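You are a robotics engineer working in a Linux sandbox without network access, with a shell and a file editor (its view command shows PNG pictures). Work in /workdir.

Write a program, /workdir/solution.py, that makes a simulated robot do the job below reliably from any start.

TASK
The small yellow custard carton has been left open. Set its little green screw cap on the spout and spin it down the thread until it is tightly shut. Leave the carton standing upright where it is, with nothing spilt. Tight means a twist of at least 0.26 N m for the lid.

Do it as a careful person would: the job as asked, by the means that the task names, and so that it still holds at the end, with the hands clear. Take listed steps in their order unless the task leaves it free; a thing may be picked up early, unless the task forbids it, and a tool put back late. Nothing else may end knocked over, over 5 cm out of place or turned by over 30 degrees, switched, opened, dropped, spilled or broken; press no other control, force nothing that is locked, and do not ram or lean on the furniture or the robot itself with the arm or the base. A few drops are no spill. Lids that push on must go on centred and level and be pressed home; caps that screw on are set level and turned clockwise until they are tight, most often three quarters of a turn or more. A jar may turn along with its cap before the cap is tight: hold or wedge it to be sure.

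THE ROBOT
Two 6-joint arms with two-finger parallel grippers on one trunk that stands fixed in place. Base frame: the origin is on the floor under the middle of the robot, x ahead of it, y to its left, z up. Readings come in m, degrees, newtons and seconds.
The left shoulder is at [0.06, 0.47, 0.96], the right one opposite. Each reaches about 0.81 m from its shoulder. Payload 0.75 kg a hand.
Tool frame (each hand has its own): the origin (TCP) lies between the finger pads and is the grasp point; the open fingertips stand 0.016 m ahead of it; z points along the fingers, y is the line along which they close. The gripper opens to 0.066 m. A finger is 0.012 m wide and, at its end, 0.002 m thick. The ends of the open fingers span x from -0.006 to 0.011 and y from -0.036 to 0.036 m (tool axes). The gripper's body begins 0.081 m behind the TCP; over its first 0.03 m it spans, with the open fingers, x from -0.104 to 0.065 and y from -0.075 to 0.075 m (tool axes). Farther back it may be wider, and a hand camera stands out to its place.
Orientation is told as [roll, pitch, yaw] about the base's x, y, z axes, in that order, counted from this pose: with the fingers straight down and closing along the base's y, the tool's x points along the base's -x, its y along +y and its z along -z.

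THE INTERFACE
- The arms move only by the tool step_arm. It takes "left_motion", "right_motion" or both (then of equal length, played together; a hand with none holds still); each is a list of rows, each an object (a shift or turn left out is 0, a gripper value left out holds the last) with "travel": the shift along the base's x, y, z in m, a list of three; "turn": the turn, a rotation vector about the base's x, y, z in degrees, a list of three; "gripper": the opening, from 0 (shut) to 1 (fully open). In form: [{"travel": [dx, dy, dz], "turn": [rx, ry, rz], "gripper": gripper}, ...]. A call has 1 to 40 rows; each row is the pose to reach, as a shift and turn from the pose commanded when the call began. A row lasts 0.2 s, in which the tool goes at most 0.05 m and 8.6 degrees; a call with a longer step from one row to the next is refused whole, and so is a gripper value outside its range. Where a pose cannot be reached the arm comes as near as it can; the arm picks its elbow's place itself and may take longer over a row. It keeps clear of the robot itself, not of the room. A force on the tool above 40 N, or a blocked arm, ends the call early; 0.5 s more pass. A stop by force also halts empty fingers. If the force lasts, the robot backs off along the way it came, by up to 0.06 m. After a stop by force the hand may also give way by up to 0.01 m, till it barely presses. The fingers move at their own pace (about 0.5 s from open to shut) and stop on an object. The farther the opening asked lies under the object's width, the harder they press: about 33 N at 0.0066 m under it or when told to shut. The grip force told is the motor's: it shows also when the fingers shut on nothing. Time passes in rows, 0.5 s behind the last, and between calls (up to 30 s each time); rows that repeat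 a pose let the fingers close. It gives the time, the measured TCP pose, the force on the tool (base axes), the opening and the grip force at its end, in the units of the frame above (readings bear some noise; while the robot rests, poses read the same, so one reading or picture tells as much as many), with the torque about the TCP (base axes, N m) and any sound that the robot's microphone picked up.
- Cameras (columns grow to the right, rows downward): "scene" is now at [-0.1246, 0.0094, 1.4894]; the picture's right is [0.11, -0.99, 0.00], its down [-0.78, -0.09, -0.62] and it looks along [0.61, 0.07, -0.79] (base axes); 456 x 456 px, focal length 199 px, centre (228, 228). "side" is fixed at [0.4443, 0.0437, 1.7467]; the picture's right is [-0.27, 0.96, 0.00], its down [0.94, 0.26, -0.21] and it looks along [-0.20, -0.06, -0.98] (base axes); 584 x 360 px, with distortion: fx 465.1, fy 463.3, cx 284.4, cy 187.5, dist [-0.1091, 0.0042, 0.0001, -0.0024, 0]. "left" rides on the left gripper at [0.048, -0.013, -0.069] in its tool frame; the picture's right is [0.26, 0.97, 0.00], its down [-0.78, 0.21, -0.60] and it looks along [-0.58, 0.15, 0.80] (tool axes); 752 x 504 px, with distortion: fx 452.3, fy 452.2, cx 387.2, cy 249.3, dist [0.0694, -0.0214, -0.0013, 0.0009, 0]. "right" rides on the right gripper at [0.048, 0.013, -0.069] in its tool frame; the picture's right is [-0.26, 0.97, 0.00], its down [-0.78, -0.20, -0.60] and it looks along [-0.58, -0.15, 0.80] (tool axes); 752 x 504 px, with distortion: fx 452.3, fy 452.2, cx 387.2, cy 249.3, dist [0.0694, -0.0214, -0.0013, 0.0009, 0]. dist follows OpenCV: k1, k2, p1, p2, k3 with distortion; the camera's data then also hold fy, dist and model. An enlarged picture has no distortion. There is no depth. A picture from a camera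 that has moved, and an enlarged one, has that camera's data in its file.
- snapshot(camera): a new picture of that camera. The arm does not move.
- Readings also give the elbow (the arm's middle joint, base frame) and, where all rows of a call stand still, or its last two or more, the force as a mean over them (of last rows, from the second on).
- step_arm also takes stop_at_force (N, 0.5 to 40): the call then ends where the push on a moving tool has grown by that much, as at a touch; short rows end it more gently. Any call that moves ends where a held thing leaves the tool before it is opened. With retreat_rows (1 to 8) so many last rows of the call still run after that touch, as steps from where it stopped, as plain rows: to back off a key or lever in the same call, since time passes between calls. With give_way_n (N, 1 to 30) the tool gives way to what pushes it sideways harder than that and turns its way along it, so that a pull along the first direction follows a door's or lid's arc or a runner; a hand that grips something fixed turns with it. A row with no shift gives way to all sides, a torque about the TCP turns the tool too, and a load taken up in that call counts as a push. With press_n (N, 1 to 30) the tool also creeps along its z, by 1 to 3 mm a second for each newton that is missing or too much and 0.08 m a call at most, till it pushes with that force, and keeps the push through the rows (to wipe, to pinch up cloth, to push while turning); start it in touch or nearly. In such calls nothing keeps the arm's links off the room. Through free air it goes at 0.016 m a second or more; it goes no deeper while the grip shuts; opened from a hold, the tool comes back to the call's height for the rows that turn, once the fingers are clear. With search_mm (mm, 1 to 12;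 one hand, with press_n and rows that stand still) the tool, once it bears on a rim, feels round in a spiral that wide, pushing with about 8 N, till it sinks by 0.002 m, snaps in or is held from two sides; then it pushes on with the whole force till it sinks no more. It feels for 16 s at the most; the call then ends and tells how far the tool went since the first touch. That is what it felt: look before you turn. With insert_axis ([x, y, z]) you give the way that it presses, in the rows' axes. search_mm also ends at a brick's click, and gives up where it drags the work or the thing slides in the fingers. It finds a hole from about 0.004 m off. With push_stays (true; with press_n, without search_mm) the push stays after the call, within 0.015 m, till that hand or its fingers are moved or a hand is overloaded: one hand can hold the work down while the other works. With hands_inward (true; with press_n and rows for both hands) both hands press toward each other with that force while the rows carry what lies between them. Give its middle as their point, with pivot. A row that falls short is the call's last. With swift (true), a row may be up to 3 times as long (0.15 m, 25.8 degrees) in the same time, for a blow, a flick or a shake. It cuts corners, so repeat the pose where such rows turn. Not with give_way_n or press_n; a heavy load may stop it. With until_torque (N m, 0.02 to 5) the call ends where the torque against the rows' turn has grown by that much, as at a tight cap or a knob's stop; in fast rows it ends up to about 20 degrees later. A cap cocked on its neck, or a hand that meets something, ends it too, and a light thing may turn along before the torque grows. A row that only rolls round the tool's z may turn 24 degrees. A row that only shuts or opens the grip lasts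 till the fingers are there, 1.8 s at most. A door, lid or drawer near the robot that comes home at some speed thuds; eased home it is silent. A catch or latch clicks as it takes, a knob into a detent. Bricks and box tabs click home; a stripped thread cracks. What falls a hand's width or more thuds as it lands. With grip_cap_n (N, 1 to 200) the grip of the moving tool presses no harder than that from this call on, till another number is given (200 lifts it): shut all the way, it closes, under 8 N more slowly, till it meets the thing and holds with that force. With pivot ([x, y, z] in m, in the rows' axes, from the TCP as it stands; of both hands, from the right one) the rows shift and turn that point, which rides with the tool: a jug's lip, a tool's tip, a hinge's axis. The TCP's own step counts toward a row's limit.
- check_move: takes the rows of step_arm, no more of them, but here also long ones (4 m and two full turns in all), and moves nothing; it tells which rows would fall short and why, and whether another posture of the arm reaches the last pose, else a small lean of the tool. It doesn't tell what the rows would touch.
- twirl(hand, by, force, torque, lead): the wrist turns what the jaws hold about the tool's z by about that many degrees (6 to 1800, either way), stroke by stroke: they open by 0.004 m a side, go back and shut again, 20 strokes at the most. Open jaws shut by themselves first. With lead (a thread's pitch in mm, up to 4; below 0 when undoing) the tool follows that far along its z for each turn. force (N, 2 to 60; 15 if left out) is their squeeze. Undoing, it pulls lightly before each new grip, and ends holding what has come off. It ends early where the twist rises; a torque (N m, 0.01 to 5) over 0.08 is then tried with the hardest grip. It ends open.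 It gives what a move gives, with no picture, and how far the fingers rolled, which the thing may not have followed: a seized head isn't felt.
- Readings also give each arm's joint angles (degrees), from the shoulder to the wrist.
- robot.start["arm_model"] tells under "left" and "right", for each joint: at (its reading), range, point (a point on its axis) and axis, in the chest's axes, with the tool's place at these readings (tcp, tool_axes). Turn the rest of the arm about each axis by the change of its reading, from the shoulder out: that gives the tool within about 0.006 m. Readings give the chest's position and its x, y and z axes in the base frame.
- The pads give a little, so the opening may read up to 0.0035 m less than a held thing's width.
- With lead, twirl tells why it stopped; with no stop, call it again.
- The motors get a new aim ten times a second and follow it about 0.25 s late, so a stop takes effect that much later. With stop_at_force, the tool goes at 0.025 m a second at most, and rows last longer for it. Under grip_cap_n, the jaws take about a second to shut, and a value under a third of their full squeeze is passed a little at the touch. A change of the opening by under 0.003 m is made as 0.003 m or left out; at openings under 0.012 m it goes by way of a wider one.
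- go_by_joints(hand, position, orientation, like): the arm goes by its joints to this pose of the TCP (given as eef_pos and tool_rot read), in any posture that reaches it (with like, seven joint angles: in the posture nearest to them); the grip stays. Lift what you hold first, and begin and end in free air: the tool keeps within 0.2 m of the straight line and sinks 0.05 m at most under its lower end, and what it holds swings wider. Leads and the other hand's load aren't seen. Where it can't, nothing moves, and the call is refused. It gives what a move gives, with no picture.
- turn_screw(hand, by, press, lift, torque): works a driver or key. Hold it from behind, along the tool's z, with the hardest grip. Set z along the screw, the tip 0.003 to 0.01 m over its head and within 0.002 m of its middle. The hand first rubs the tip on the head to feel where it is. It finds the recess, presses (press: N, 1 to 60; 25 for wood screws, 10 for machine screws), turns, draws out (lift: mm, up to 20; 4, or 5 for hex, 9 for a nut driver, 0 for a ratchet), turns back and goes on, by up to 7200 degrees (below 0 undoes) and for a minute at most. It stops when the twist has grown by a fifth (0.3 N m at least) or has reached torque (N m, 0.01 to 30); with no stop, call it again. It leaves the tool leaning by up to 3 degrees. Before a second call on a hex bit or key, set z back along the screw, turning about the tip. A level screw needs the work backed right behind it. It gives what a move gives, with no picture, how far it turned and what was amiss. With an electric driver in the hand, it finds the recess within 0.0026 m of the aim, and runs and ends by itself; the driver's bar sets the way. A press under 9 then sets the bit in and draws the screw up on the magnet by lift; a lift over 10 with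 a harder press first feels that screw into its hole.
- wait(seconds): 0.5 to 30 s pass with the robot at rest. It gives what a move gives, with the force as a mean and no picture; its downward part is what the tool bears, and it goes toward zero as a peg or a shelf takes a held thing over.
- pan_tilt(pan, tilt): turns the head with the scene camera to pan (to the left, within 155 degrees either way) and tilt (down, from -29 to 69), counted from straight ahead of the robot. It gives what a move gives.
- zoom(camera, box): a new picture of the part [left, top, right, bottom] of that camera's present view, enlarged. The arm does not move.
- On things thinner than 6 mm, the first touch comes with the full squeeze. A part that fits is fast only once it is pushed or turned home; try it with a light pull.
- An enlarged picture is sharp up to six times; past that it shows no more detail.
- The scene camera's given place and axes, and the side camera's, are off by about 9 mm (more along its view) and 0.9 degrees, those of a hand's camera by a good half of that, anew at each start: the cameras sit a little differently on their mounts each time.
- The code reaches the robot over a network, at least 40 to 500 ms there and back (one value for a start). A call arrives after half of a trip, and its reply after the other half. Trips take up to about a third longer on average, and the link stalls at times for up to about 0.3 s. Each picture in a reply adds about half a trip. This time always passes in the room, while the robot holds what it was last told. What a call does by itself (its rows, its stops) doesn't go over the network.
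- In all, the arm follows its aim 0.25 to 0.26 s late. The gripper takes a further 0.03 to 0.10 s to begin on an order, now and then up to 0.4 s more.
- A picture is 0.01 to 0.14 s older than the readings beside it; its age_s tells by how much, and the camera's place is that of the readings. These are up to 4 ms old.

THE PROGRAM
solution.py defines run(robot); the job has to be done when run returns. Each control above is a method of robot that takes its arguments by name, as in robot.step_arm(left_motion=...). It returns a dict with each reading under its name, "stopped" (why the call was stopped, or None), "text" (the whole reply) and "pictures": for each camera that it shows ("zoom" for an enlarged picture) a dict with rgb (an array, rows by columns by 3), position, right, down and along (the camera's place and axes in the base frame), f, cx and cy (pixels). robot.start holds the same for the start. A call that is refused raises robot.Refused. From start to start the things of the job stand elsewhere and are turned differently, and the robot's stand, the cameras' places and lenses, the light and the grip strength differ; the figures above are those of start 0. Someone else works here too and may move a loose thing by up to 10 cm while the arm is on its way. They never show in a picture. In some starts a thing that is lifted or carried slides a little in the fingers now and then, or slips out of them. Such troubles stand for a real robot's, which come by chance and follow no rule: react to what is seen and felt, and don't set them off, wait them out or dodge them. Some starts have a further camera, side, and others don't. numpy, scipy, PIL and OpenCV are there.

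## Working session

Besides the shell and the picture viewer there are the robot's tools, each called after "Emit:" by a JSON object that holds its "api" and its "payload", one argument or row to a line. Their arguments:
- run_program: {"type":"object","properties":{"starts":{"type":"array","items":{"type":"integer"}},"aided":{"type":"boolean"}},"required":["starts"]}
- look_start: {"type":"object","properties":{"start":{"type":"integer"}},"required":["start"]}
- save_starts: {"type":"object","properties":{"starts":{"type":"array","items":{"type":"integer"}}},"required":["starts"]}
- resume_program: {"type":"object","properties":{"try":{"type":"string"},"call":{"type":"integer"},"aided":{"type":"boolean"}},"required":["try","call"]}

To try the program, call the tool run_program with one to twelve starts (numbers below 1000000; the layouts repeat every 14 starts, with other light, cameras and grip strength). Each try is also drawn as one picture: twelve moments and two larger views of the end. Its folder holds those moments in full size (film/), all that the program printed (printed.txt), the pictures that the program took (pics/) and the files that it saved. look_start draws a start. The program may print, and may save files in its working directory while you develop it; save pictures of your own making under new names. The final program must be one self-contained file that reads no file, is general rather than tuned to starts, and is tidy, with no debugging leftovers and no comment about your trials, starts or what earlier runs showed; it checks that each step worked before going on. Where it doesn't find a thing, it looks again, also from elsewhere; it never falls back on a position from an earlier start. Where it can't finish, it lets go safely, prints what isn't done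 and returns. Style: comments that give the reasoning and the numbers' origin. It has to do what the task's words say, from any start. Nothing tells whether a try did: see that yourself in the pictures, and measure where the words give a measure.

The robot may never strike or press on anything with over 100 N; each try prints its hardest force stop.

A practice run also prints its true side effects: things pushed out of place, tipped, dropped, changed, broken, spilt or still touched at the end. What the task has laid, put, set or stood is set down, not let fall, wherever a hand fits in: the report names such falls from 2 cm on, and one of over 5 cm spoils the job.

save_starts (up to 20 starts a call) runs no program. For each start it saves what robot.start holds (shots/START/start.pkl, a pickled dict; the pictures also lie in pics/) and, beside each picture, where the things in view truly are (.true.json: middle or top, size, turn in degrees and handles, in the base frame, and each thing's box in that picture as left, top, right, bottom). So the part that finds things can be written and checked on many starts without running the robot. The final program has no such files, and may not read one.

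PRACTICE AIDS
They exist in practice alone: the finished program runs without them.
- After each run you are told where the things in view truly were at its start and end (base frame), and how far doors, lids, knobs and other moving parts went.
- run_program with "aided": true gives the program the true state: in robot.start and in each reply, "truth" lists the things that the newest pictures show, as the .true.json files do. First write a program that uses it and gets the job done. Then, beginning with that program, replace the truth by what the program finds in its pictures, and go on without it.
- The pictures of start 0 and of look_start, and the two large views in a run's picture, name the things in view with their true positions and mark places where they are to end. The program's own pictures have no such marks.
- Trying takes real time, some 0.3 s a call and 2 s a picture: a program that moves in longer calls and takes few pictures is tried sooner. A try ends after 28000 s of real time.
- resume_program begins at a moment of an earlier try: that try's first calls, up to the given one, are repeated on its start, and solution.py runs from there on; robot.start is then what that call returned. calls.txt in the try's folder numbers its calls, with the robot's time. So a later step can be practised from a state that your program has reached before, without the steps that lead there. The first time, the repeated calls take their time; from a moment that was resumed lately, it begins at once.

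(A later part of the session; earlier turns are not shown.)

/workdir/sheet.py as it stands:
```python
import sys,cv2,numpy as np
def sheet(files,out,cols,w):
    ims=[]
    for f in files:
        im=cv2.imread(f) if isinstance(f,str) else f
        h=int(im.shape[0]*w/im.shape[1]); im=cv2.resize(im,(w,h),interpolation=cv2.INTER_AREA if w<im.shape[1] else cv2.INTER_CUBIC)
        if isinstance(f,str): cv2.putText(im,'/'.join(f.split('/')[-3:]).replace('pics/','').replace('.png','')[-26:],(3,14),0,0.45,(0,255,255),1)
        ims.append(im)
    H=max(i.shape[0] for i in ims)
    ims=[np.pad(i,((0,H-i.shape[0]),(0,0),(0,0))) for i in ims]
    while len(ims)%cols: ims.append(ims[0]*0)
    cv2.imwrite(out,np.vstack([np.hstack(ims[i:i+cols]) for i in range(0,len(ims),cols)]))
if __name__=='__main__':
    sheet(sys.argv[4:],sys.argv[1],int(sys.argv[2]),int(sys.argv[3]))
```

View /workdir/v/scene.png

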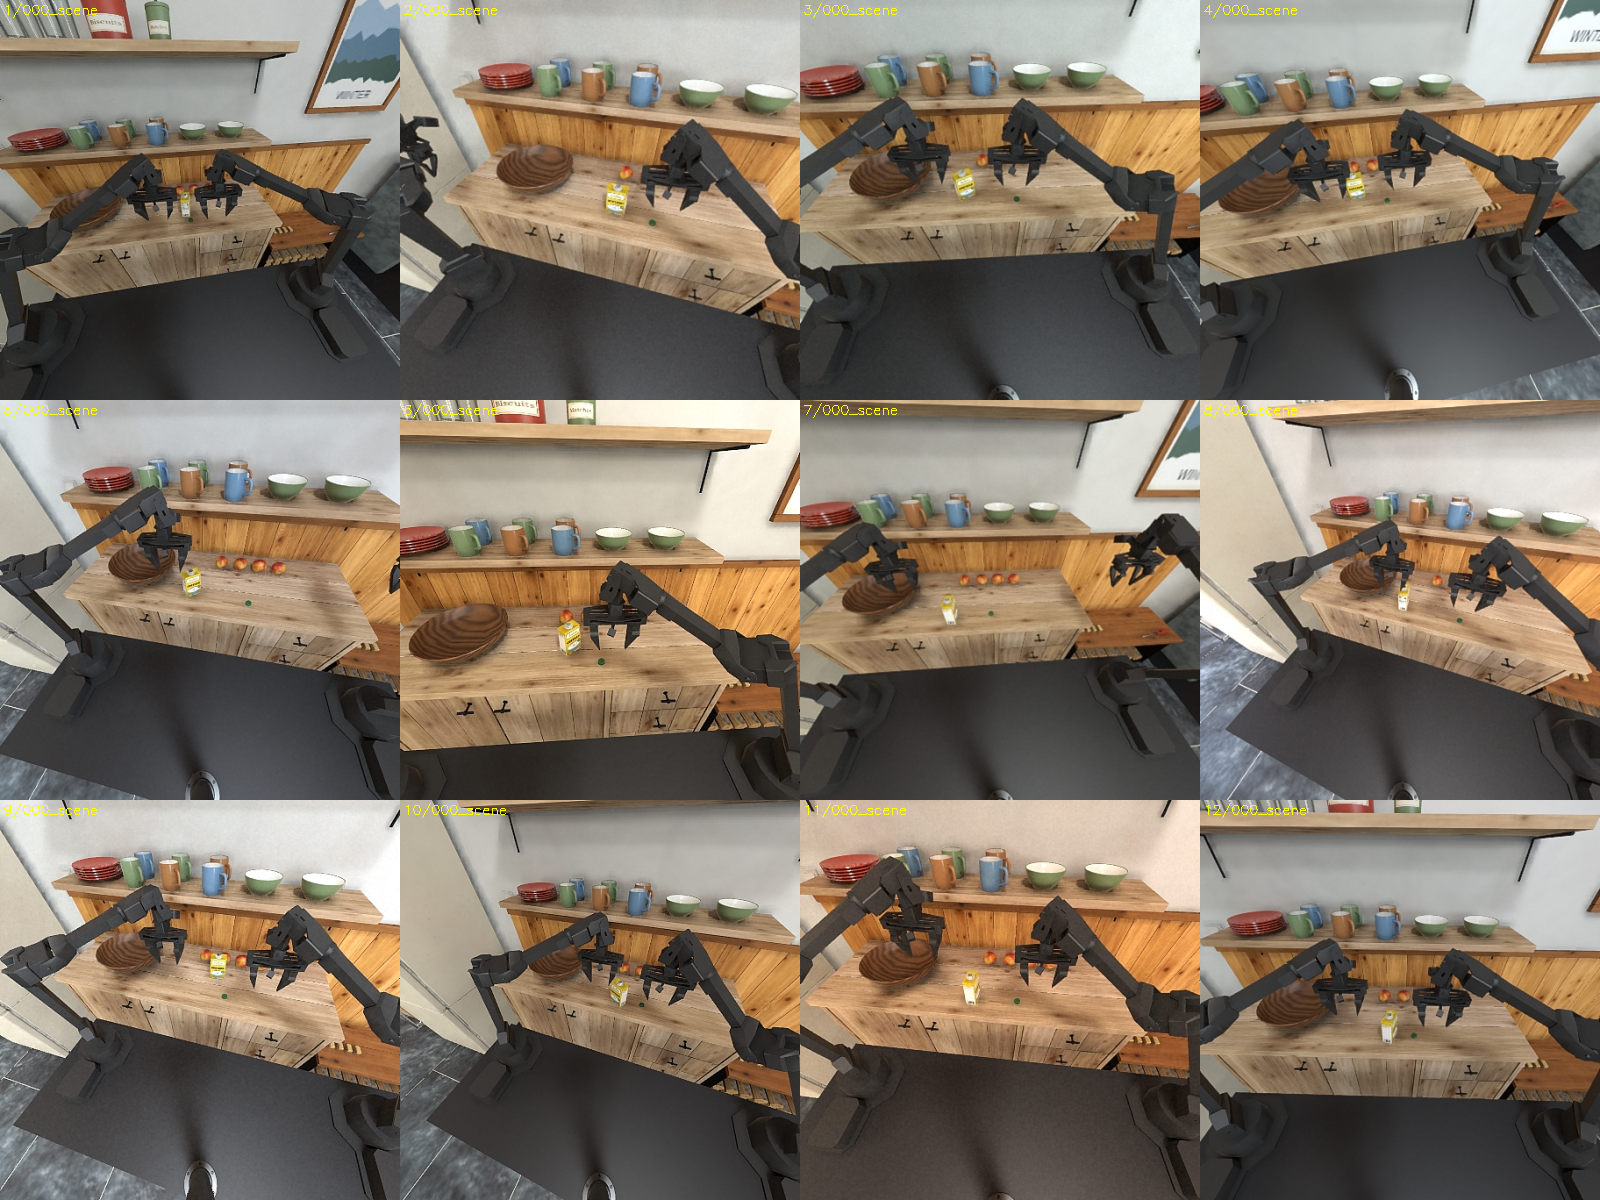

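View /workdir/v/left.png

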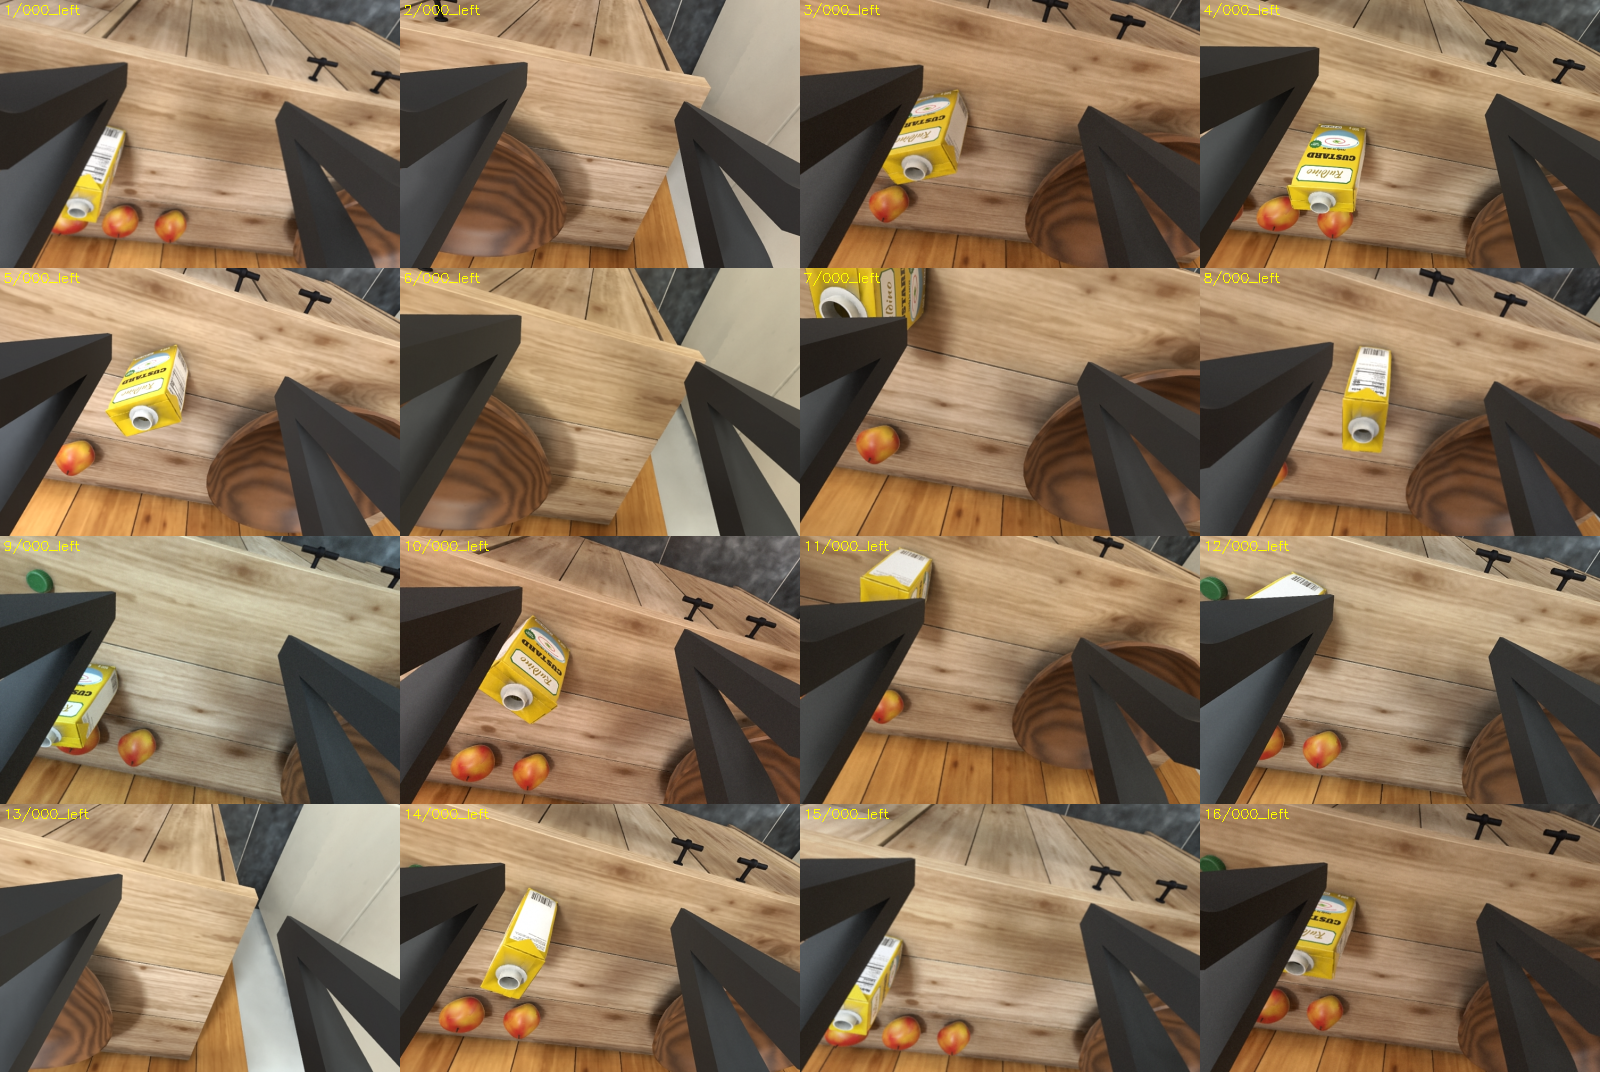

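```bash
cd /workdir; cat > lib.py <<'E'
import numpy as np, cv2, pickle, json, time
from scipy.spatial.transform import Rotation as Rot
R0=np.diag([-1.,1,-1])
SH={'left':np.array([0.06,0.47,0.96]),'right':np.array([0.06,-0.47,0.96])}
def pose(r,h):
    return np.array(r[h+'_eef_pos'],float), Rot.from_euler('xyz',r[h+'_tool_rot'],degrees=True).as_matrix()@R0
def orient(head,tilt):
    return Rot.from_euler('yz',[-tilt,head],degrees=True).as_matrix()@R0
def headtilt(R):
    e=Rot.from_matrix(R@R0).as_euler('xyz',degrees=True); return np.round([e[2],-e[1],e[0]],1)
def rv(R): return Rot.from_matrix(R).as_rotvec(degrees=True)
class Bot:
    def __init__(s,robot):
        s.robot=robot; s.r=robot.start; s.log=[]
    def step(s,h,rows,**k):
        s.r=s.robot.step_arm(**{h+'_motion':rows},**k); return s.r
    def rel(s,h,d=(0,0,0),w=(0,0,0),grip=None,v=0.03,a=6,hold=1,**k):
        d=np.array(d,float);w=np.array(w,float)
        n=int(max(1,np.ceil(np.linalg.norm(d)/v),np.ceil(np.linalg.norm(w)/a)))
        rows=[]
        for i in list(range(1,n+1))+[n]*hold:
            row={'travel':(d*i/n).tolist(),'turn':(w*i/n).tolist()}
            if grip is not None: row['gripper']=grip
            rows.append(row)
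        return s.step(h,rows,**k)
    def go(s,h,p,R,**k):
        p0,Rc=pose(s.r,h)
        return s.rel(h,np.array(p)-p0,rv(R@Rc.T),**k)
    def show(s,h,tag=''):
        r=s.r;p,R=pose(r,h)
        print(tag,'t',r['clock'],p,headtilt(R),'F',r[h+'_wrist_force'],'T',r[h+'_wrist_torque'],'gap',r[h+'_finger_gap'],r[h+'_gripper_force'],'stop',r['stopped'])
def thing(r,name):
    t=r.get('truth')
    if t is None: return None
    if isinstance(t,dict): t=t['things']
    for x in t:
        if x['name']==name: return x
def save(name,pic,r=None):
    d={k:v for k,v in pic.items()}
    if r is not None: d['r']={k:v for k,v in r.items() if k not in('pictures',)}
    pickle.dump(d,open(name+'.pkl','wb'))
E
cat > solution.py <<'E'
import sys,os,time
sys.path.insert(0,'/workdir')
from lib import *
def run(robot):
    print(os.getcwd(), [a for a in dir(robot) if not a.startswith('_')])
    b=Bot(robot); h='left'
    print(robot.start.get('truth'))
    c=np.array(thing(robot.start,'custard carton')['centre'])
    hd=np.degrees(np.arctan2(*(c-SH[h])[[1,0]]))
    R=orient(hd,35)
    tgt=np.array([c[0],c[1],1.023+0.06])
    t=time.time()
    r=b.go(h,tgt,R); print(time.time()-t, r['text']); print(list(r.keys()), list(r['pictures']))
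    for i in range(4):
        b.show(h,'err %s'%np.round(pose(b.r,h)[0]-tgt,4)); b.go(h,tgt,R)
    t=time.time(); r=robot.snapshot(camera=h); print(time.time()-t,r['text'],r.get('truth')); save('a',r['pictures'][h],r)
    for k in range(3):
        for sgn in (1,1,1,-1,-1,-1,-1,1):
            d=np.zeros(3); d[k]=sgn*0.002
            b.rel(h,d); b.show(h,'step %s'%d)
    tgt[2]-=0.03
    b.go(h,tgt,R);b.go(h,tgt,R)
    r=robot.snapshot(camera=h); save('b',r['pictures'][h],r)
    r=robot.zoom(camera=h,box=[200,0,600,300]); print(r['text'],{k:v for k,v in r['pictures']['zoom'].items() if k!='rgb'},r['pictures']['zoom']['rgb'].shape); save('bz',r['pictures']['zoom'],r)
    b.show(h,'arc')
    for a in (10,10,10,-10,-10,-10,-10,-10,-10,10,10,10):
        b.rel(h,w=(0,0,a)); b.show(h,'arc %d %s'%(a,np.round(pose(b.r,h)[0]-tgt,4)))
    r=robot.zoom(camera='scene',box=[150,130,310,250]); save('sz',r['pictures']['zoom'],r); print(r['pictures']['zoom']['rgb'].shape)
    r=robot.check_move(left_motion=[{'travel':[0.2,-0.2,0]}]); print(r['text'],list(r))
E
python3 -c "
import numpy as np,json
for i in range(14):
    t={x['name']:x for x in json.load(open(f'shots/{i}/pics/000_scene.true.json'))['things']}
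    o=[]
    for n in ('custard carton','lid'):
        if n in t: o.append([round(float(np.hypot(t[n]['centre'][0]-.06,t[n]['centre'][1]-y)),3) for y in (.47,-.47)])
    print(i,o)
print('vertical reach at spout',np.sqrt(.6058**2-.26**2),'at counter',np.sqrt(.6058**2-.145**2))
"; grep -ho '"name": "fruit bowl"[^}]*' shots/*/pics/*.true.json | head -1;  grep -ho '"name": "apple", "centre": [^]]*' shots/*/pics/*.true.json | sort | uniq -c
```

```text
0 [[0.53, 0.671], [0.627, 0.547]]
1 [[0.686, 0.64], [0.656, 0.58]]
2 [[0.53, 0.685], [0.627, 0.547]]
3 [[0.524, 0.712], [0.669, 0.509]]
4 [[0.563, 0.693], [0.627, 0.547]]
5 [[0.484, 0.74], [0.669, 0.509]]
6 [[0.584, 0.687], [0.627, 0.547]]
7 [[0.436, 0.737], [0.586, 0.586]]
8 [[0.46, 0.756], [0.669, 0.509]]
9 [[0.601, 0.758], [0.547, 0.627]]
10 [[0.521, 0.708], [0.617, 0.617]]
11 [[0.45, 0.742], [0.586, 0.586]]
12 [[0.54, 0.627], [0.627, 0.547]]
13 [[0.561, 0.786], [0.669, 0.509]]
vertical reach at spout 0.5471687491076223 at counter 0.588190989390351
"name": "fruit bowl", "centre": [0.55, 0.55, 0.932], "size": [0.34, 0.331, 0.084], "yaw": 90.0, "tilt": 0, "foot_top_z": [0.89, 0.974], "box": [398, 195, 773, 444]
     16 "name": "apple", "centre": [0.66, -0.05, 0.92
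      4 "name": "apple", "centre": [0.66, -0.05, 0.923
      4 "name": "apple", "centre": [0.66, -0.1, 0.92
     32 "name": "apple", "centre": [0.66, -0.1, 0.923
      4 "name": "apple", "centre": [0.66, -0.15, 0.92
     16 "name": "apple", "centre": [0.66, -0.15, 0.923
      4 "name": "apple", "centre": [0.66, -0.2, 0.92
     16 "name": "apple", "centre": [0.66, 0.0, 0.92
      4 "name": "apple", "centre": [0.66, 0.0, 0.923
     20 "name": "apple", "centre": [0.66, 0.05, 0.92
     20 "name": "apple", "centre": [0.66, 0.1, 0.92
      4 "name": "apple", "centre": [0.66, 0.15, 0.92
      4 "name": "apple", "centre": [0.66, 0.2, 0.92
```

Emit:
{"api": "run_program", "payload": {
  "starts": [0],
  "aided": true
}}

```text
start 0: the program ran to its end; ended at 53 s after 48 calls; force stops 0; side effects: none; picture: runs/002_start0/film.png
truly, at the start (base frame, m): custard carton middle [0.43, 0.09, 0.956], turned -17.0 degrees; lid middle [0.41, -0.05, 0.895], turned 90.0 degrees; mug middle [0.609, 0.063, 1.294], turned -122.0 degrees; mug middle [0.61, 0.231, 1.294], turned -129.0 degrees; soup bowl middle [0.664, -0.107, 1.281], turned -89.0 degrees; apple middle [0.66, -0.1, 0.923], turned -170.0 degrees; apple middle [0.66, 0.1, 0.92], turned 90.0 degrees; apple middle [0.66, 0.0, 0.92], turned 140.0 degrees
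truly, at the end (base frame, m): custard carton middle [0.43, 0.09, 0.956], turned -17.0 degrees; lid middle [0.41, -0.05, 0.895], turned 90.0 degrees; apple middle [0.66, 0.1, 0.92], turned 90.0 degrees; apple middle [0.66, 0.0, 0.92], turned 140.0 degrees; mug middle [0.609, 0.063, 1.294], turned -122.0 degrees; apple middle [0.66, -0.1, 0.923], turned -170.0 degrees; mug middle [0.61, 0.231, 1.294], turned -129.0 degrees; apple middle [0.66, -0.2, 0.92], turned -120.0 degrees; soup bowl middle [0.664, -0.107, 1.281], turned -89.0 degrees; mug middle [0.729, 0.062, 1.294], turned -127.0 degrees; mug middle [0.731, 0.228, 1.294], turned -127.0 degrees; fruit bowl middle [0.55, 0.5, 0.932], turned 90.0 degrees; mug middle [0.613, 0.395, 1.294], turned -120.0 degrees
7, -0.09, -0.02] gap 0.0659 0.1 stop None
1.71 times; it has an f, cx and cy of its own {'position': array([0.3662, 0.1392, 1.0827]), 'right': array([ 0.5429,  0.8281, -0.1389]), 'down': array([ 0.3412, -0.0664,  0.9376]), 'along': array([ 0.7673, -0.5565, -0.3186]), 'f': 772.0, 'cx': 355.2, 'cy': 416.8, 'age_s': 0.047} (503, 752, 3)
arc t 36.0 [0.431  0.0919 1.0544] [-45.9  35.3   0.7] F [5.5, -4.7, 6.0] T [0.28, 0.37, 0.0] gap 0.0659 0.0 stop None
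arc 10 [0.0002 0.0032 0.0019] t 37.8 [0.4302 0.0932 1.0549] [-35.9  35.6   0.4] F [-8.4, 11.8, -5.9] T [-0.37, -0.22, -0.08] gap 0.0659 0.1 stop None
arc 10 [0.     0.0035 0.0033] t 39.1 [0.43   0.0935 1.0563] [-26.2  35.8   0.8] F [-8.1, 13.0, -6.6] T [-0.4, -0.19, -0.14] gap 0.0659 0.0 stop None
arc 10 [-0.0008  0.0036  0.0031] t 40.4 [0.4292 0.0936 1.0561] [-16.5  35.8   1.1] F [-8.6, 14.3, -6.1] T [-0.37, -0.1, -0.18] gap 0.0659 0.1 stop None
arc -10 [ 0.0003 -0.0016 -0.0116] t 41.7 [0.4303 0.0884 1.0414] [-26.4  34.2   1.6] F [7.7, -11.8, 0.7] T [0.08, -0.03, 0.03] gap 0.0659 0.0 stop None
arc -10 [ 0.0009 -0.0009 -0.0125] t 43.0 [0.4309 0.0891 1.0405] [-36.   34.1   1.3] F [11.7, -14.0, 2.3] T [0.34, 0.19, 0.05] gap 0.0659 0.0 stop None
arc -10 [ 0.0008 -0.0008 -0.0125] t 44.3 [0.4308 0.0892 1.0405] [-45.5  34.    0.1] F [8.0, -8.4, -0.4] T [0.03, -0.07, 0.02] gap 0.0659 0.0 stop None
arc -10 [-0.0004  0.0005 -0.0116] t 45.6 [0.4296 0.0905 1.0414] [-55.4  34.2  -0.5] F [-2.1, 0.5, -7.7] T [-0.2, -0.35, 0.08] gap 0.0659 0.1 stop None
arc -10 [-0.0019  0.0021  0.0002] t 46.9 [0.4281 0.0921 1.0532] [-65.4  35.7  -0.4] F [-10.7, 7.0, -6.7] T [-0.16, -0.42, 0.19] gap 0.0659 0.0 stop None
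arc -10 [-0.0025  0.0024  0.0037] t 48.4 [0.4275 0.0924 1.0567] [-75.5  36.   -0.2] F [-14.4, 9.5, -6.4] T [-0.28, -0.31, 0.15] gap 0.0659 0.0 stop None
arc 10 [ 0.0029  0.0004 -0.0117] t 49.6 [0.4329 0.0904 1.0413] [-65.3  34.4  -1. ] F [15.7, -11.0, 4.4] T [0.22, 0.38, -0.15] gap 0.0659 0.1 stop None
arc 10 [ 0.0029  0.0012 -0.0125] t 51.0 [0.4329 0.0912 1.0405] [-55.5  34.   -0.5] F [12.3, -8.5, 1.3] T [0.11, 0.21, -0.06] gap 0.0659 0.1 stop None
arc 10 [ 0.0023  0.001  -0.0128] t 52.3 [0.4323 0.091  1.0402] [-45.9  33.9   0.2] F [13.0, -13.2, 3.2] T [0.23, 0.37, -0.03] gap 0.0659 0.0 stop None
(456, 456, 3)
left hand would fall short: row 1 (row 1: the arm is stretched; short by 0.147 m and 0.0 degrees; no clear posture reaches the last pose from here) ['stopped', 'text', 'left hand would fall short', 'truth', 'pictures']
```

```bash
cd /workdir; ls runs/002_start0 runs/002_start0/pics; cut -c1-260 runs/002_start0/printed.txt | head -100 | grep -v '^arc'; head -5 runs/002_start0/calls.txt | cut -c1-200
```

```text
runs/002_start0:
a.pkl
b.pkl
bz.pkl
calls.txt
film
film.png
pics
printed.txt
solution.py
sz.pkl

runs/002_start0/pics:
000_left.json
000_left.png
000_right.json
000_right.png
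000_scene.json
000_scene.png
000_side.json
000_side.png
007_left.json
007_left.png
039_left.json
039_left.png
040_zoom.json
040_zoom.png
056_zoom.json
056_zoom.png
/workdir/runs/002_start0 ['Refused', 'start']
[{'name': 'custard carton', 'centre': [0.43, 0.09, 0.956], 'size': [0.075, 0.047, 0.133], 'yaw': -17.0, 'tilt': 0, 'foot_top_z': [0.89, 1.023]}, {'name': 'lid', 'centre': [0.41, -0.05, 0.895], 'size': [0.027, 0.027, 0.011], 'yaw': 90.0, 'tilt': 0, 'foot_top_z'
3.1526575088500977 clock: 2.8
left_eef_pos: [0.4288, 0.0902, 1.0817]
left_tool_rot: [-0.7, -34.2, -45.7]
left_wrist_force: [3.9, -5.3, 6.1]
left_wrist_torque: [0.38, 0.3, 0.01]
left_finger_gap: 0.0659
left_gripper_force: 0.0
left_joint angles: [45.5, 11.3, 0.0, 77.9, 1.0, 56.7, -0.8]
left_elbow: [0.142, 0.3869, 1.243]
right_eef_pos: [0.2762, -0.0891, 1.1288]
right_tool_rot: [-0.6, 0.4, 0.0]
right_wrist_force: [-4.4, -7.5, -6.5]
right_wrist_torque: [0.31, -0.29, -0.04]
right_finger_gap: 0.0659
right_gripper_force: 0.1
right_joint angles: [60.4, 20.5, 0.0, 48.2, 0.1, 112.0, 60.3]
right_elbow: [0.14, -0.33, 1.2201]
left joints allow a turn about the tool's z of: [170.0, -170.0]
chest position: [-0.0001, 0.0, 0.9599]
chest axes: [[1.0, 0.0, 0.0], [0.0, 1.0, 0.0], [0.0, 0.0, 1.0]]
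head pan, tilt: [6.5, 52.0]
['stopped', 'text', 'clock', 'left_eef_pos', 'left_tool_rot', 'left_wrist_force', 'left_wrist_torque', 'left_finger_gap', 'left_gripper_force', 'left_joint angles', 'left_elbow', 'right_eef_pos', 'right_tool_rot', 'right_wrist_force', 'right_wrist_torque', 'ri
err [-0.0012  0.0002 -0.0013] t 2.8 [0.4288 0.0902 1.0817] [-45.7  34.2  -0.7] F [3.9, -5.3, 6.1] T [0.38, 0.3, 0.01] gap 0.0659 0.0 stop None
err [ 0.     -0.0002 -0.0031] t 3.9 [0.43   0.0898 1.0799] [-45.8  34.6  -0.7] F [4.7, -6.7, 5.8] T [0.29, 0.39, 0.01] gap 0.0659 0.0 stop None
err [ 0.0025  0.0013 -0.0028] t 5.0 [0.4325 0.0913 1.0802] [-45.9  34.9   0.5] F [3.8, -2.4, 1.2] T [0.06, 0.15, -0.03] gap 0.0659 0.1 stop None
err [ 0.0014  0.0001 -0.0028] t 6.1 [0.4314 0.0901 1.0802] [-45.7  35.    0.3] F [5.2, -3.0, 2.1] T [0.16, 0.04, -0.03] gap 0.0659 0.2 stop None
1.1511125564575195 taken [{'name': 'custard carton', 'centre': [0.43, 0.09, 0.956], 'size': [0.075, 0.047, 0.133], 'yaw': -17.0, 'tilt': 0, 'foot_top_z': [0.89, 1.023]}, {'name': 'lid', 'centre': [0.41, -0.05, 0.895], 'size': [0.027, 0.027, 0.011], 'yaw': 90.0
step [0.002 0.    0.   ] t 8.5 [0.4287 0.0889 1.0817] [-45.9  34.7  -0.3] F [-4.8, 4.0, -7.7] T [-0.25, -0.35, 0.05] gap 0.0659 0.2 stop None
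step [0.002 0.    0.   ] t 9.6 [0.4299 0.0888 1.0855] [-45.7  35.1  -0.4] F [-6.8, 6.0, -7.9] T [-0.27, -0.37, 0.02] gap 0.0659 0.1 stop None
step [0.002 0.    0.   ] t 10.7 [0.431  0.0893 1.0866] [-45.7  35.2  -0.4] F [-7.2, 6.3, -8.4] T [-0.23, -0.36, 0.07] gap 0.0659 0.0 stop None
step [-0.002  0.     0.   ] t 11.8 [0.4312 0.0893 1.0869] [-45.7  35.2  -0.4] F [-2.6, 2.7, -4.4] T [-0.28, -0.3, 0.03] gap 0.0659 0.1 stop None
step [-0.002  0.     0.   ] t 12.9 [0.4311 0.0893 1.087 ] [-45.7  35.2  -0.4] F [2.9, -3.2, 0.5] T [-0.24, -0.09, -0.02] gap 0.0659 0.1 stop None
step [-0.002  0.     0.   ] t 14.0 [0.4301 0.0889 1.0863] [-45.7  35.1  -0.4] F [10.1, -7.5, 4.4] T [-0.08, 0.01, -0.05] gap 0.0659 0.1 stop None
step [-0.002  0.     0.   ] t 15.1 [0.4283 0.0888 1.0829] [-45.7  34.7  -0.4] F [11.5, -10.0, 5.0] T [0.01, 0.17, -0.04] gap 0.0659 0.1 stop None
step [0.002 0.    0.   ] t 16.2 [0.4282 0.0888 1.083 ] [-45.7  34.7  -0.4] F [1.0, -0.7, -2.8] T [0.01, -0.04, 0.0] gap 0.0659 0.0 stop None
step [0.    0.002 0.   ] t 17.2 [0.4282 0.0888 1.0831] [-45.7  34.7  -0.4] F [8.4, -9.4, 3.7] T [0.12, 0.05, -0.01] gap 0.0659 0.0 stop None
step [0.    0.002 0.   ] t 18.3 [0.4281 0.0906 1.0803] [-45.7  34.3  -0.4] F [11.9, -12.8, 6.1] T [0.24, 0.18, 0.03] gap 0.0659 0.1 stop None
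step [0.    0.002 0.   ] t 19.4 [0.4282 0.0923 1.0774] [-45.7  33.9  -0.4] F [12.9, -15.1, 6.1] T [0.4, 0.33, -0.01] gap 0.0659 0.0 stop None
step [ 0.    -0.002  0.   ] t 20.5 [0.4282 0.0924 1.0776] [-45.7  34.   -0.4] F [7.6, -8.5, 2.0] T [0.3, 0.27, -0.01] gap 0.0659 0.1 stop None
step [ 0.    -0.002  0.   ] t 21.6 [0.4282 0.0924 1.0779] [-45.7  34.   -0.4] F [-0.4, 1.4, -6.0] T [0.09, 0.12, -0.06] gap 0.0659 0.1 stop None
step [ 0.    -0.002  0.   ] t 22.7 [0.4281 0.0909 1.0809] [-45.7  34.4  -0.4] F [-2.2, 3.4, -6.9] T [-0.18, -0.1, -0.05] gap 0.0659 0.1 stop None
step [ 0.    -0.002  0.   ] t 23.8 [0.4277 0.0891 1.0842] [-45.6  34.8  -0.4] F [-4.4, 6.7, -7.3] T [-0.24, -0.19, -0.02] gap 0.0659 0.0 stop None
step [0.    0.002 0.   ] t 24.9 [0.4278 0.089  1.0847] [-45.7  34.9  -0.4] F [1.8, -3.3, -0.7] T [-0.02, 0.0, -0.03] gap 0.0659 0.1 stop None
step [0.    0.    0.002] t 26.0 [0.4275 0.0893 1.0847] [-45.7  34.8  -0.4] F [-4.3, 4.5, -7.2] T [-0.31, -0.3, 0.02] gap 0.0659 0.0 stop None
step [0.    0.    0.002] t 27.1 [0.4277 0.0895 1.0866] [-45.7  34.8  -0.4] F [-3.8, 4.9, -7.6] T [-0.31, -0.34, 0.02] gap 0.0659 0.1 stop None
step [0.    0.    0.002] t 28.2 [0.4277 0.0892 1.0884] [-45.7  34.8  -0.4] F [-3.6, 2.8, -8.6] T [-0.28, -0.32, -0.03] gap 0.0659 0.1 stop None
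step [ 0.     0.    -0.002] t 29.3 [0.4277 0.0892 1.0887] [-45.7  34.8  -0.4] F [1.6, -0.6, -2.0] T [0.01, -0.02, 0.0] gap 0.0659 0.1 stop None
step [ 0.     0.    -0.002] t 30.4 [0.428  0.0889 1.0888] [-45.7  35.   -0.4] F [8.7, -7.6, 6.8] T [0.33, 0.34, 0.03] gap 0.0659 0.0 stop None
step [ 0.     0.    -0.002] t 31.4 [0.4281 0.0888 1.0883] [-45.7  35.   -0.4] F [7.7, -7.2, 5.8] T [0.36, 0.32, 0.0] gap 0.0659 0.1 stop None
step [ 0.     0.    -0.002] t 32.5 [0.428  0.0891 1.086 ] [-45.7  35.   -0.4] F [6.5, -6.9, 6.2] T [0.35, 0.3, 0.02] gap 0.0659 0.2 stop None
step [0.    0.    0.002] t 33.6 [0.428  0.0891 1.086 ] [-45.7  35.   -0.4] F [0.8, -1.4, -0.9] T [-0.07, -0.09, -0.02] gap 0.0659 0.1 stop None
1.71 times; it has an f, cx and cy of its own {'position': array([0.3662, 0.1392, 1.0827]), 'right': array([ 0.5429,  0.8281, -0.1389]), 'down': array([ 0.3412, -0.0664,  0.9376]), 'along': array([ 0.7673, -0.5565, -0.3186]), 'f': 772.0, 'cx': 355.2, 'cy': 416
(456, 456, 3)
left hand would fall short: row 1 (row 1: the arm is stretched; short by 0.147 m and 0.0 degrees; no clear posture reaches the last pose from here) ['stopped', 'text', 'left hand would fall short', 'truth', 'pictures']
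1 2.8 s step_arm
2 3.9 s step_arm
3 5.0 s step_arm
4 6.1 s step_arm
5 7.2 s step_arm
```

```bash
cd /workdir; python3 sheet.py v/a.png 2 752 runs/002_start0/pics/007_left.png runs/002_start0/pics/039_left.png runs/002_start0/pics/040_zoom.png runs/002_start0/pics/056_zoom.png
```

```text
(no output)
```

View /workdir/v/a.png

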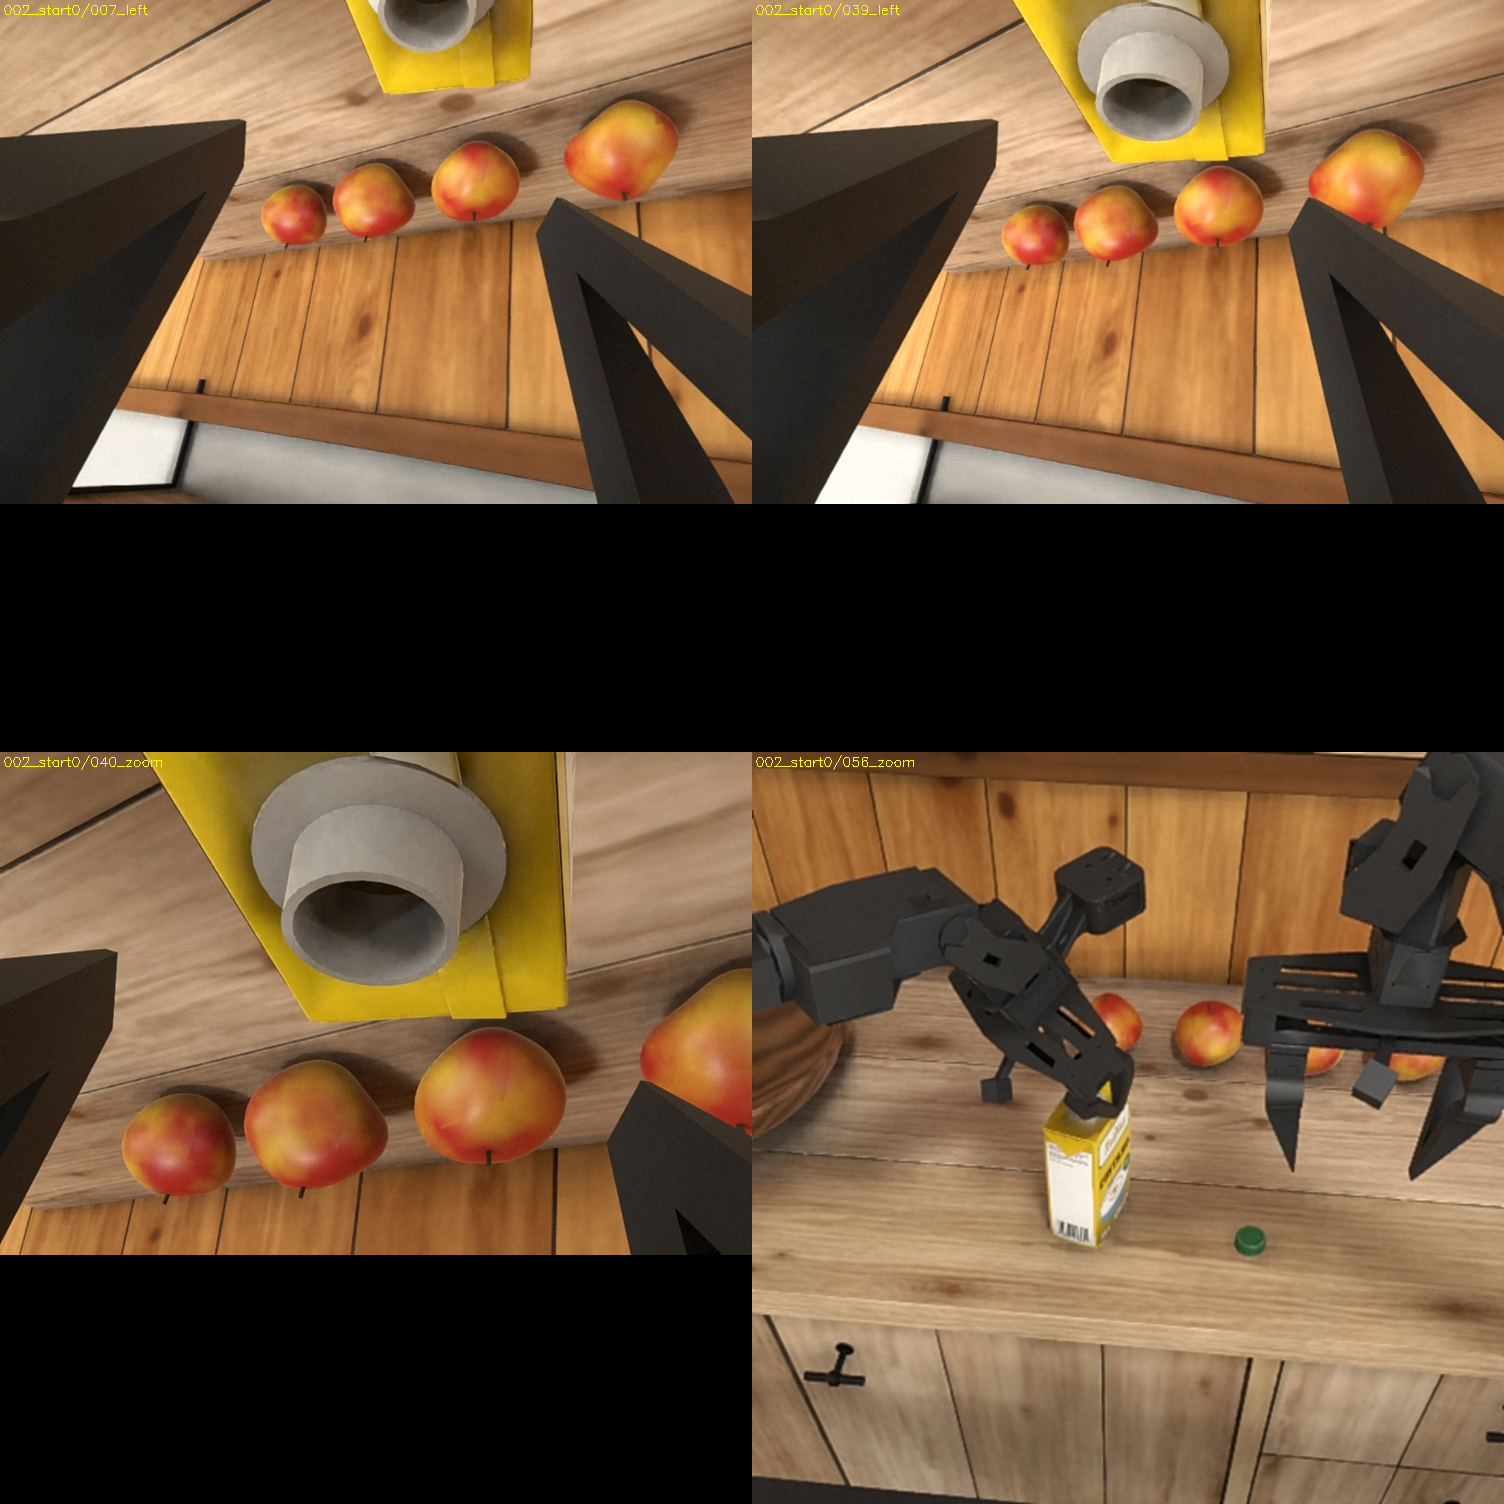

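```bash
cd /workdir; cat >> lib.py <<'E'
class Logged:
    """records every call and reply (without pictures)"""
    def __init__(s,robot):
        s._r=robot; s.start=robot.start; s.Refused=robot.Refused; s._f=open('log.pkl','wb'); s._n=0
        s._put('start',{},robot.start)
    def _put(s,name,k,r):
        d={a:b for a,b in r.items() if a!='pictures'}
        d['pictures']={c:{a:(cv2.imencode('.png',b)[1] if a=='rgb' else b) for a,b in p.items()} for c,p in r.get('pictures',{}).items()}
        pickle.dump((name,k,d),s._f); s._f.flush()
    def __getattr__(s,name):
        f=getattr(s._r,name)
        def g(**k):
            r=f(**k); s._put(name,k,r); return r
        return g
def readlog(d,pics=True):
    f=open(d+'/log.pkl','rb'); out=[]
    while True:
        try: e=pickle.load(f)
        except EOFError: return out
        if pics:
            for p in e[2]['pictures'].values(): p['rgb']=cv2.imdecode(p['rgb'],1)
        out.append(e)
J6=[0,1,3,4,5,6]
class Kin:
    def __init__(s,start,h):
        m=start['arm_model'][h]; c=np.array(start['chest position'])
        s.at=np.radians(m['at'])[J6]; s.pt=np.array(m['point'])[J6]+c; s.ax=np.array(m['axis'],float)[J6]
        s.ax/=np.linalg.norm(s.ax,axis=1)[:,None]
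        s.p=np.array(m['tcp'])+c; s.R=Rot.from_matrix(np.array(m['tool_axes']).T).as_matrix()
    def fk(s,q):
        R=np.eye(3);t=np.zeros(3);A=[];P=[]
        for a,p,d in zip(s.ax,s.pt,q-s.at):
            A.append(R@a);P.append(R@p+t)
            M=cv2.Rodrigues(a*d)[0]; t=t+R@(p-M@p); R=R@M
        p=R@s.p+t; A=np.array(A)
        return p,R@s.R,np.vstack([np.cross(A,p-np.array(P)).T,A.T])
    def ik(s,p,R,q):
        q=q.copy()
        for i in range(50):
            a,B,J=s.fk(q); e=np.r_[p-a,Rot.from_matrix(R@B.T).as_rotvec()]
            if np.abs(e).max()<1e-6: break
            dq=np.linalg.solve(J.T@J+1e-6*np.eye(6),J.T@e); q+=dq*min(1,0.3/np.abs(dq).max())
        return q
def joints(r,h): return np.radians(r[h+'_joint angles'])[J6]
E
cat > solution.py <<'E'
import sys,os,time
sys.path.insert(0,'/workdir')
from lib import *
def run(robot):
    robot=Logged(robot)
    b=Bot(robot); h='left'
    c=np.array(thing(robot.start,'custard carton')['centre'])
    hd=np.degrees(np.arctan2(*(c-SH[h])[[1,0]]))
    b.rel('right',(0,-0.2,0))
    cp,cR=pose(robot.start,h)
    rng=np.random.default_rng(1)
    def to(p,R,**k):
        nonlocal cp,cR
        b.rel(h,p-cp,rv(R@cR.T),**k); cp,cR=p,R
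    tgt=np.array([c[0],c[1],1.023+0.06])
    to(tgt,orient(hd,35))
    for i in range(60):
        s=rng.choice([0.1,0.3,1])
        p=cp+s*(tgt+rng.uniform(-1,1,3)*[.03,.03,.015]-cp)
        R=Rot.from_rotvec(rng.uniform(-5,5,3),degrees=True).as_matrix()@orient(hd+rng.uniform(-40,40),rng.uniform(20,45))
        R=Rot.from_rotvec(s*rv(R@cR.T),degrees=True).as_matrix()@cR
        to(p,R,hold=int(rng.choice([0,1,3])),v=rng.choice([0.01,0.04]),a=rng.choice([3,8]))
    tgt[2]=1.023+0.028
    to(tgt+[0,0,0.02],orient(hd,35))
    for a in (0,15,30,45,30,15,0,-15,-30,-45,-30,-15,0):
        to(tgt,orient(hd+a,35)); robot.snapshot(camera=h)
    to(tgt+[0,0,0.05],orient(hd,35))
E
```

```text
(no output)
```

Emit:
{"api": "run_program", "payload": {
  "starts": [0,4],
  "aided": true
}}

```text
start 0: the program ran to its end; ended at 134 s after 90 calls; force stops 0; side effects: none; picture: runs/003_start0/film.png
truly, at the start (base frame, m): custard carton middle [0.43, 0.09, 0.956], turned -17.0 degrees; lid middle [0.41, -0.05, 0.895], turned 90.0 degrees; mug middle [0.609, 0.063, 1.294], turned -122.0 degrees; mug middle [0.61, 0.231, 1.294], turned -129.0 degrees; soup bowl middle [0.664, -0.107, 1.281], turned -89.0 degrees; apple middle [0.66, -0.1, 0.923], turned -170.0 degrees; apple middle [0.66, 0.1, 0.92], turned 90.0 degrees; apple middle [0.66, 0.0, 0.92], turned 140.0 degrees
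truly, at the end (base frame, m): custard carton middle [0.43, 0.09, 0.956], turned -17.0 degrees; lid middle [0.41, -0.05, 0.895], turned 90.0 degrees; mug middle [0.609, 0.063, 1.294], turned -122.0 degrees; apple middle [0.66, 0.1, 0.92], turned 90.0 degrees; apple middle [0.66, 0.0, 0.92], turned 140.0 degrees; mug middle [0.61, 0.231, 1.294], turned -129.0 degrees; apple middle [0.66, -0.1, 0.923], turned -170.0 degrees; soup bowl middle [0.664, -0.107, 1.281], turned -89.0 degrees; mug middle [0.729, 0.062, 1.294], turned -127.0 degrees; mug middle [0.731, 0.228, 1.294], turned -127.0 degrees; apple middle [0.66, -0.2, 0.92], turned -120.0 degrees; mug middle [0.613, 0.395, 1.294], turned -120.0 degrees; soup bowl middle [0.668, -0.308, 1.281], turned -90.0 degrees; dresser top drawer middle [0.482, -0.292, 0.739], slid to 0.0 (shut 0.0, open 0.3)
truly, parts that move: dresser top drawer slides from 0 (shut) to 300 (open) mm: 0 at the start, 0 to 0 on the way, 0 at the end

start 4: the program ran to its end; ended at 163 s after 90 calls; force stops 0; side effects: none; picture: runs/003_start4/film.png
truly, at the start (base frame, m): custard carton middle [0.473, 0.087, 0.956], turned -82.0 degrees; lid middle [0.41, -0.05, 0.895], turned 90.0 degrees; mug middle [0.609, 0.063, 1.294], turned -122.0 degrees; mug middle [0.61, 0.231, 1.294], turned -129.0 degrees; soup bowl middle [0.664, -0.107, 1.281], turned -89.0 degrees; apple middle [0.66, -0.1, 0.923], turned -170.0 degrees
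truly, at the end (base frame, m): custard carton middle [0.473, 0.087, 0.956], turned -82.0 degrees; lid middle [0.41, -0.05, 0.895], turned 90.0 degrees; apple middle [0.66, 0.1, 0.92], turned 90.0 degrees; mug middle [0.609, 0.063, 1.294], turned -122.0 degrees; apple middle [0.66, 0.0, 0.92], turned 140.0 degrees; mug middle [0.61, 0.231, 1.294], turned -129.0 degrees; apple middle [0.66, -0.1, 0.923], turned -170.0 degrees; mug middle [0.729, 0.062, 1.294], turned -127.0 degrees; soup bowl middle [0.664, -0.107, 1.281], turned -89.0 degrees; mug middle [0.731, 0.228, 1.294], turned -127.0 degrees; apple middle [0.66, -0.2, 0.92], turned -120.0 degrees; mug middle [0.613, 0.395, 1.294], turned -120.0 degrees; soup bowl middle [0.668, -0.308, 1.281], turned -90.0 degrees; dresser top drawer middle [0.482, -0.292, 0.739], slid to 0.0 (shut 0.0, open 0.3)
truly, parts that move: dresser top drawer slides from 0 (shut) to 300 (open) mm: 0 at the start, 0 to 0 on the way, 0 at the end
```

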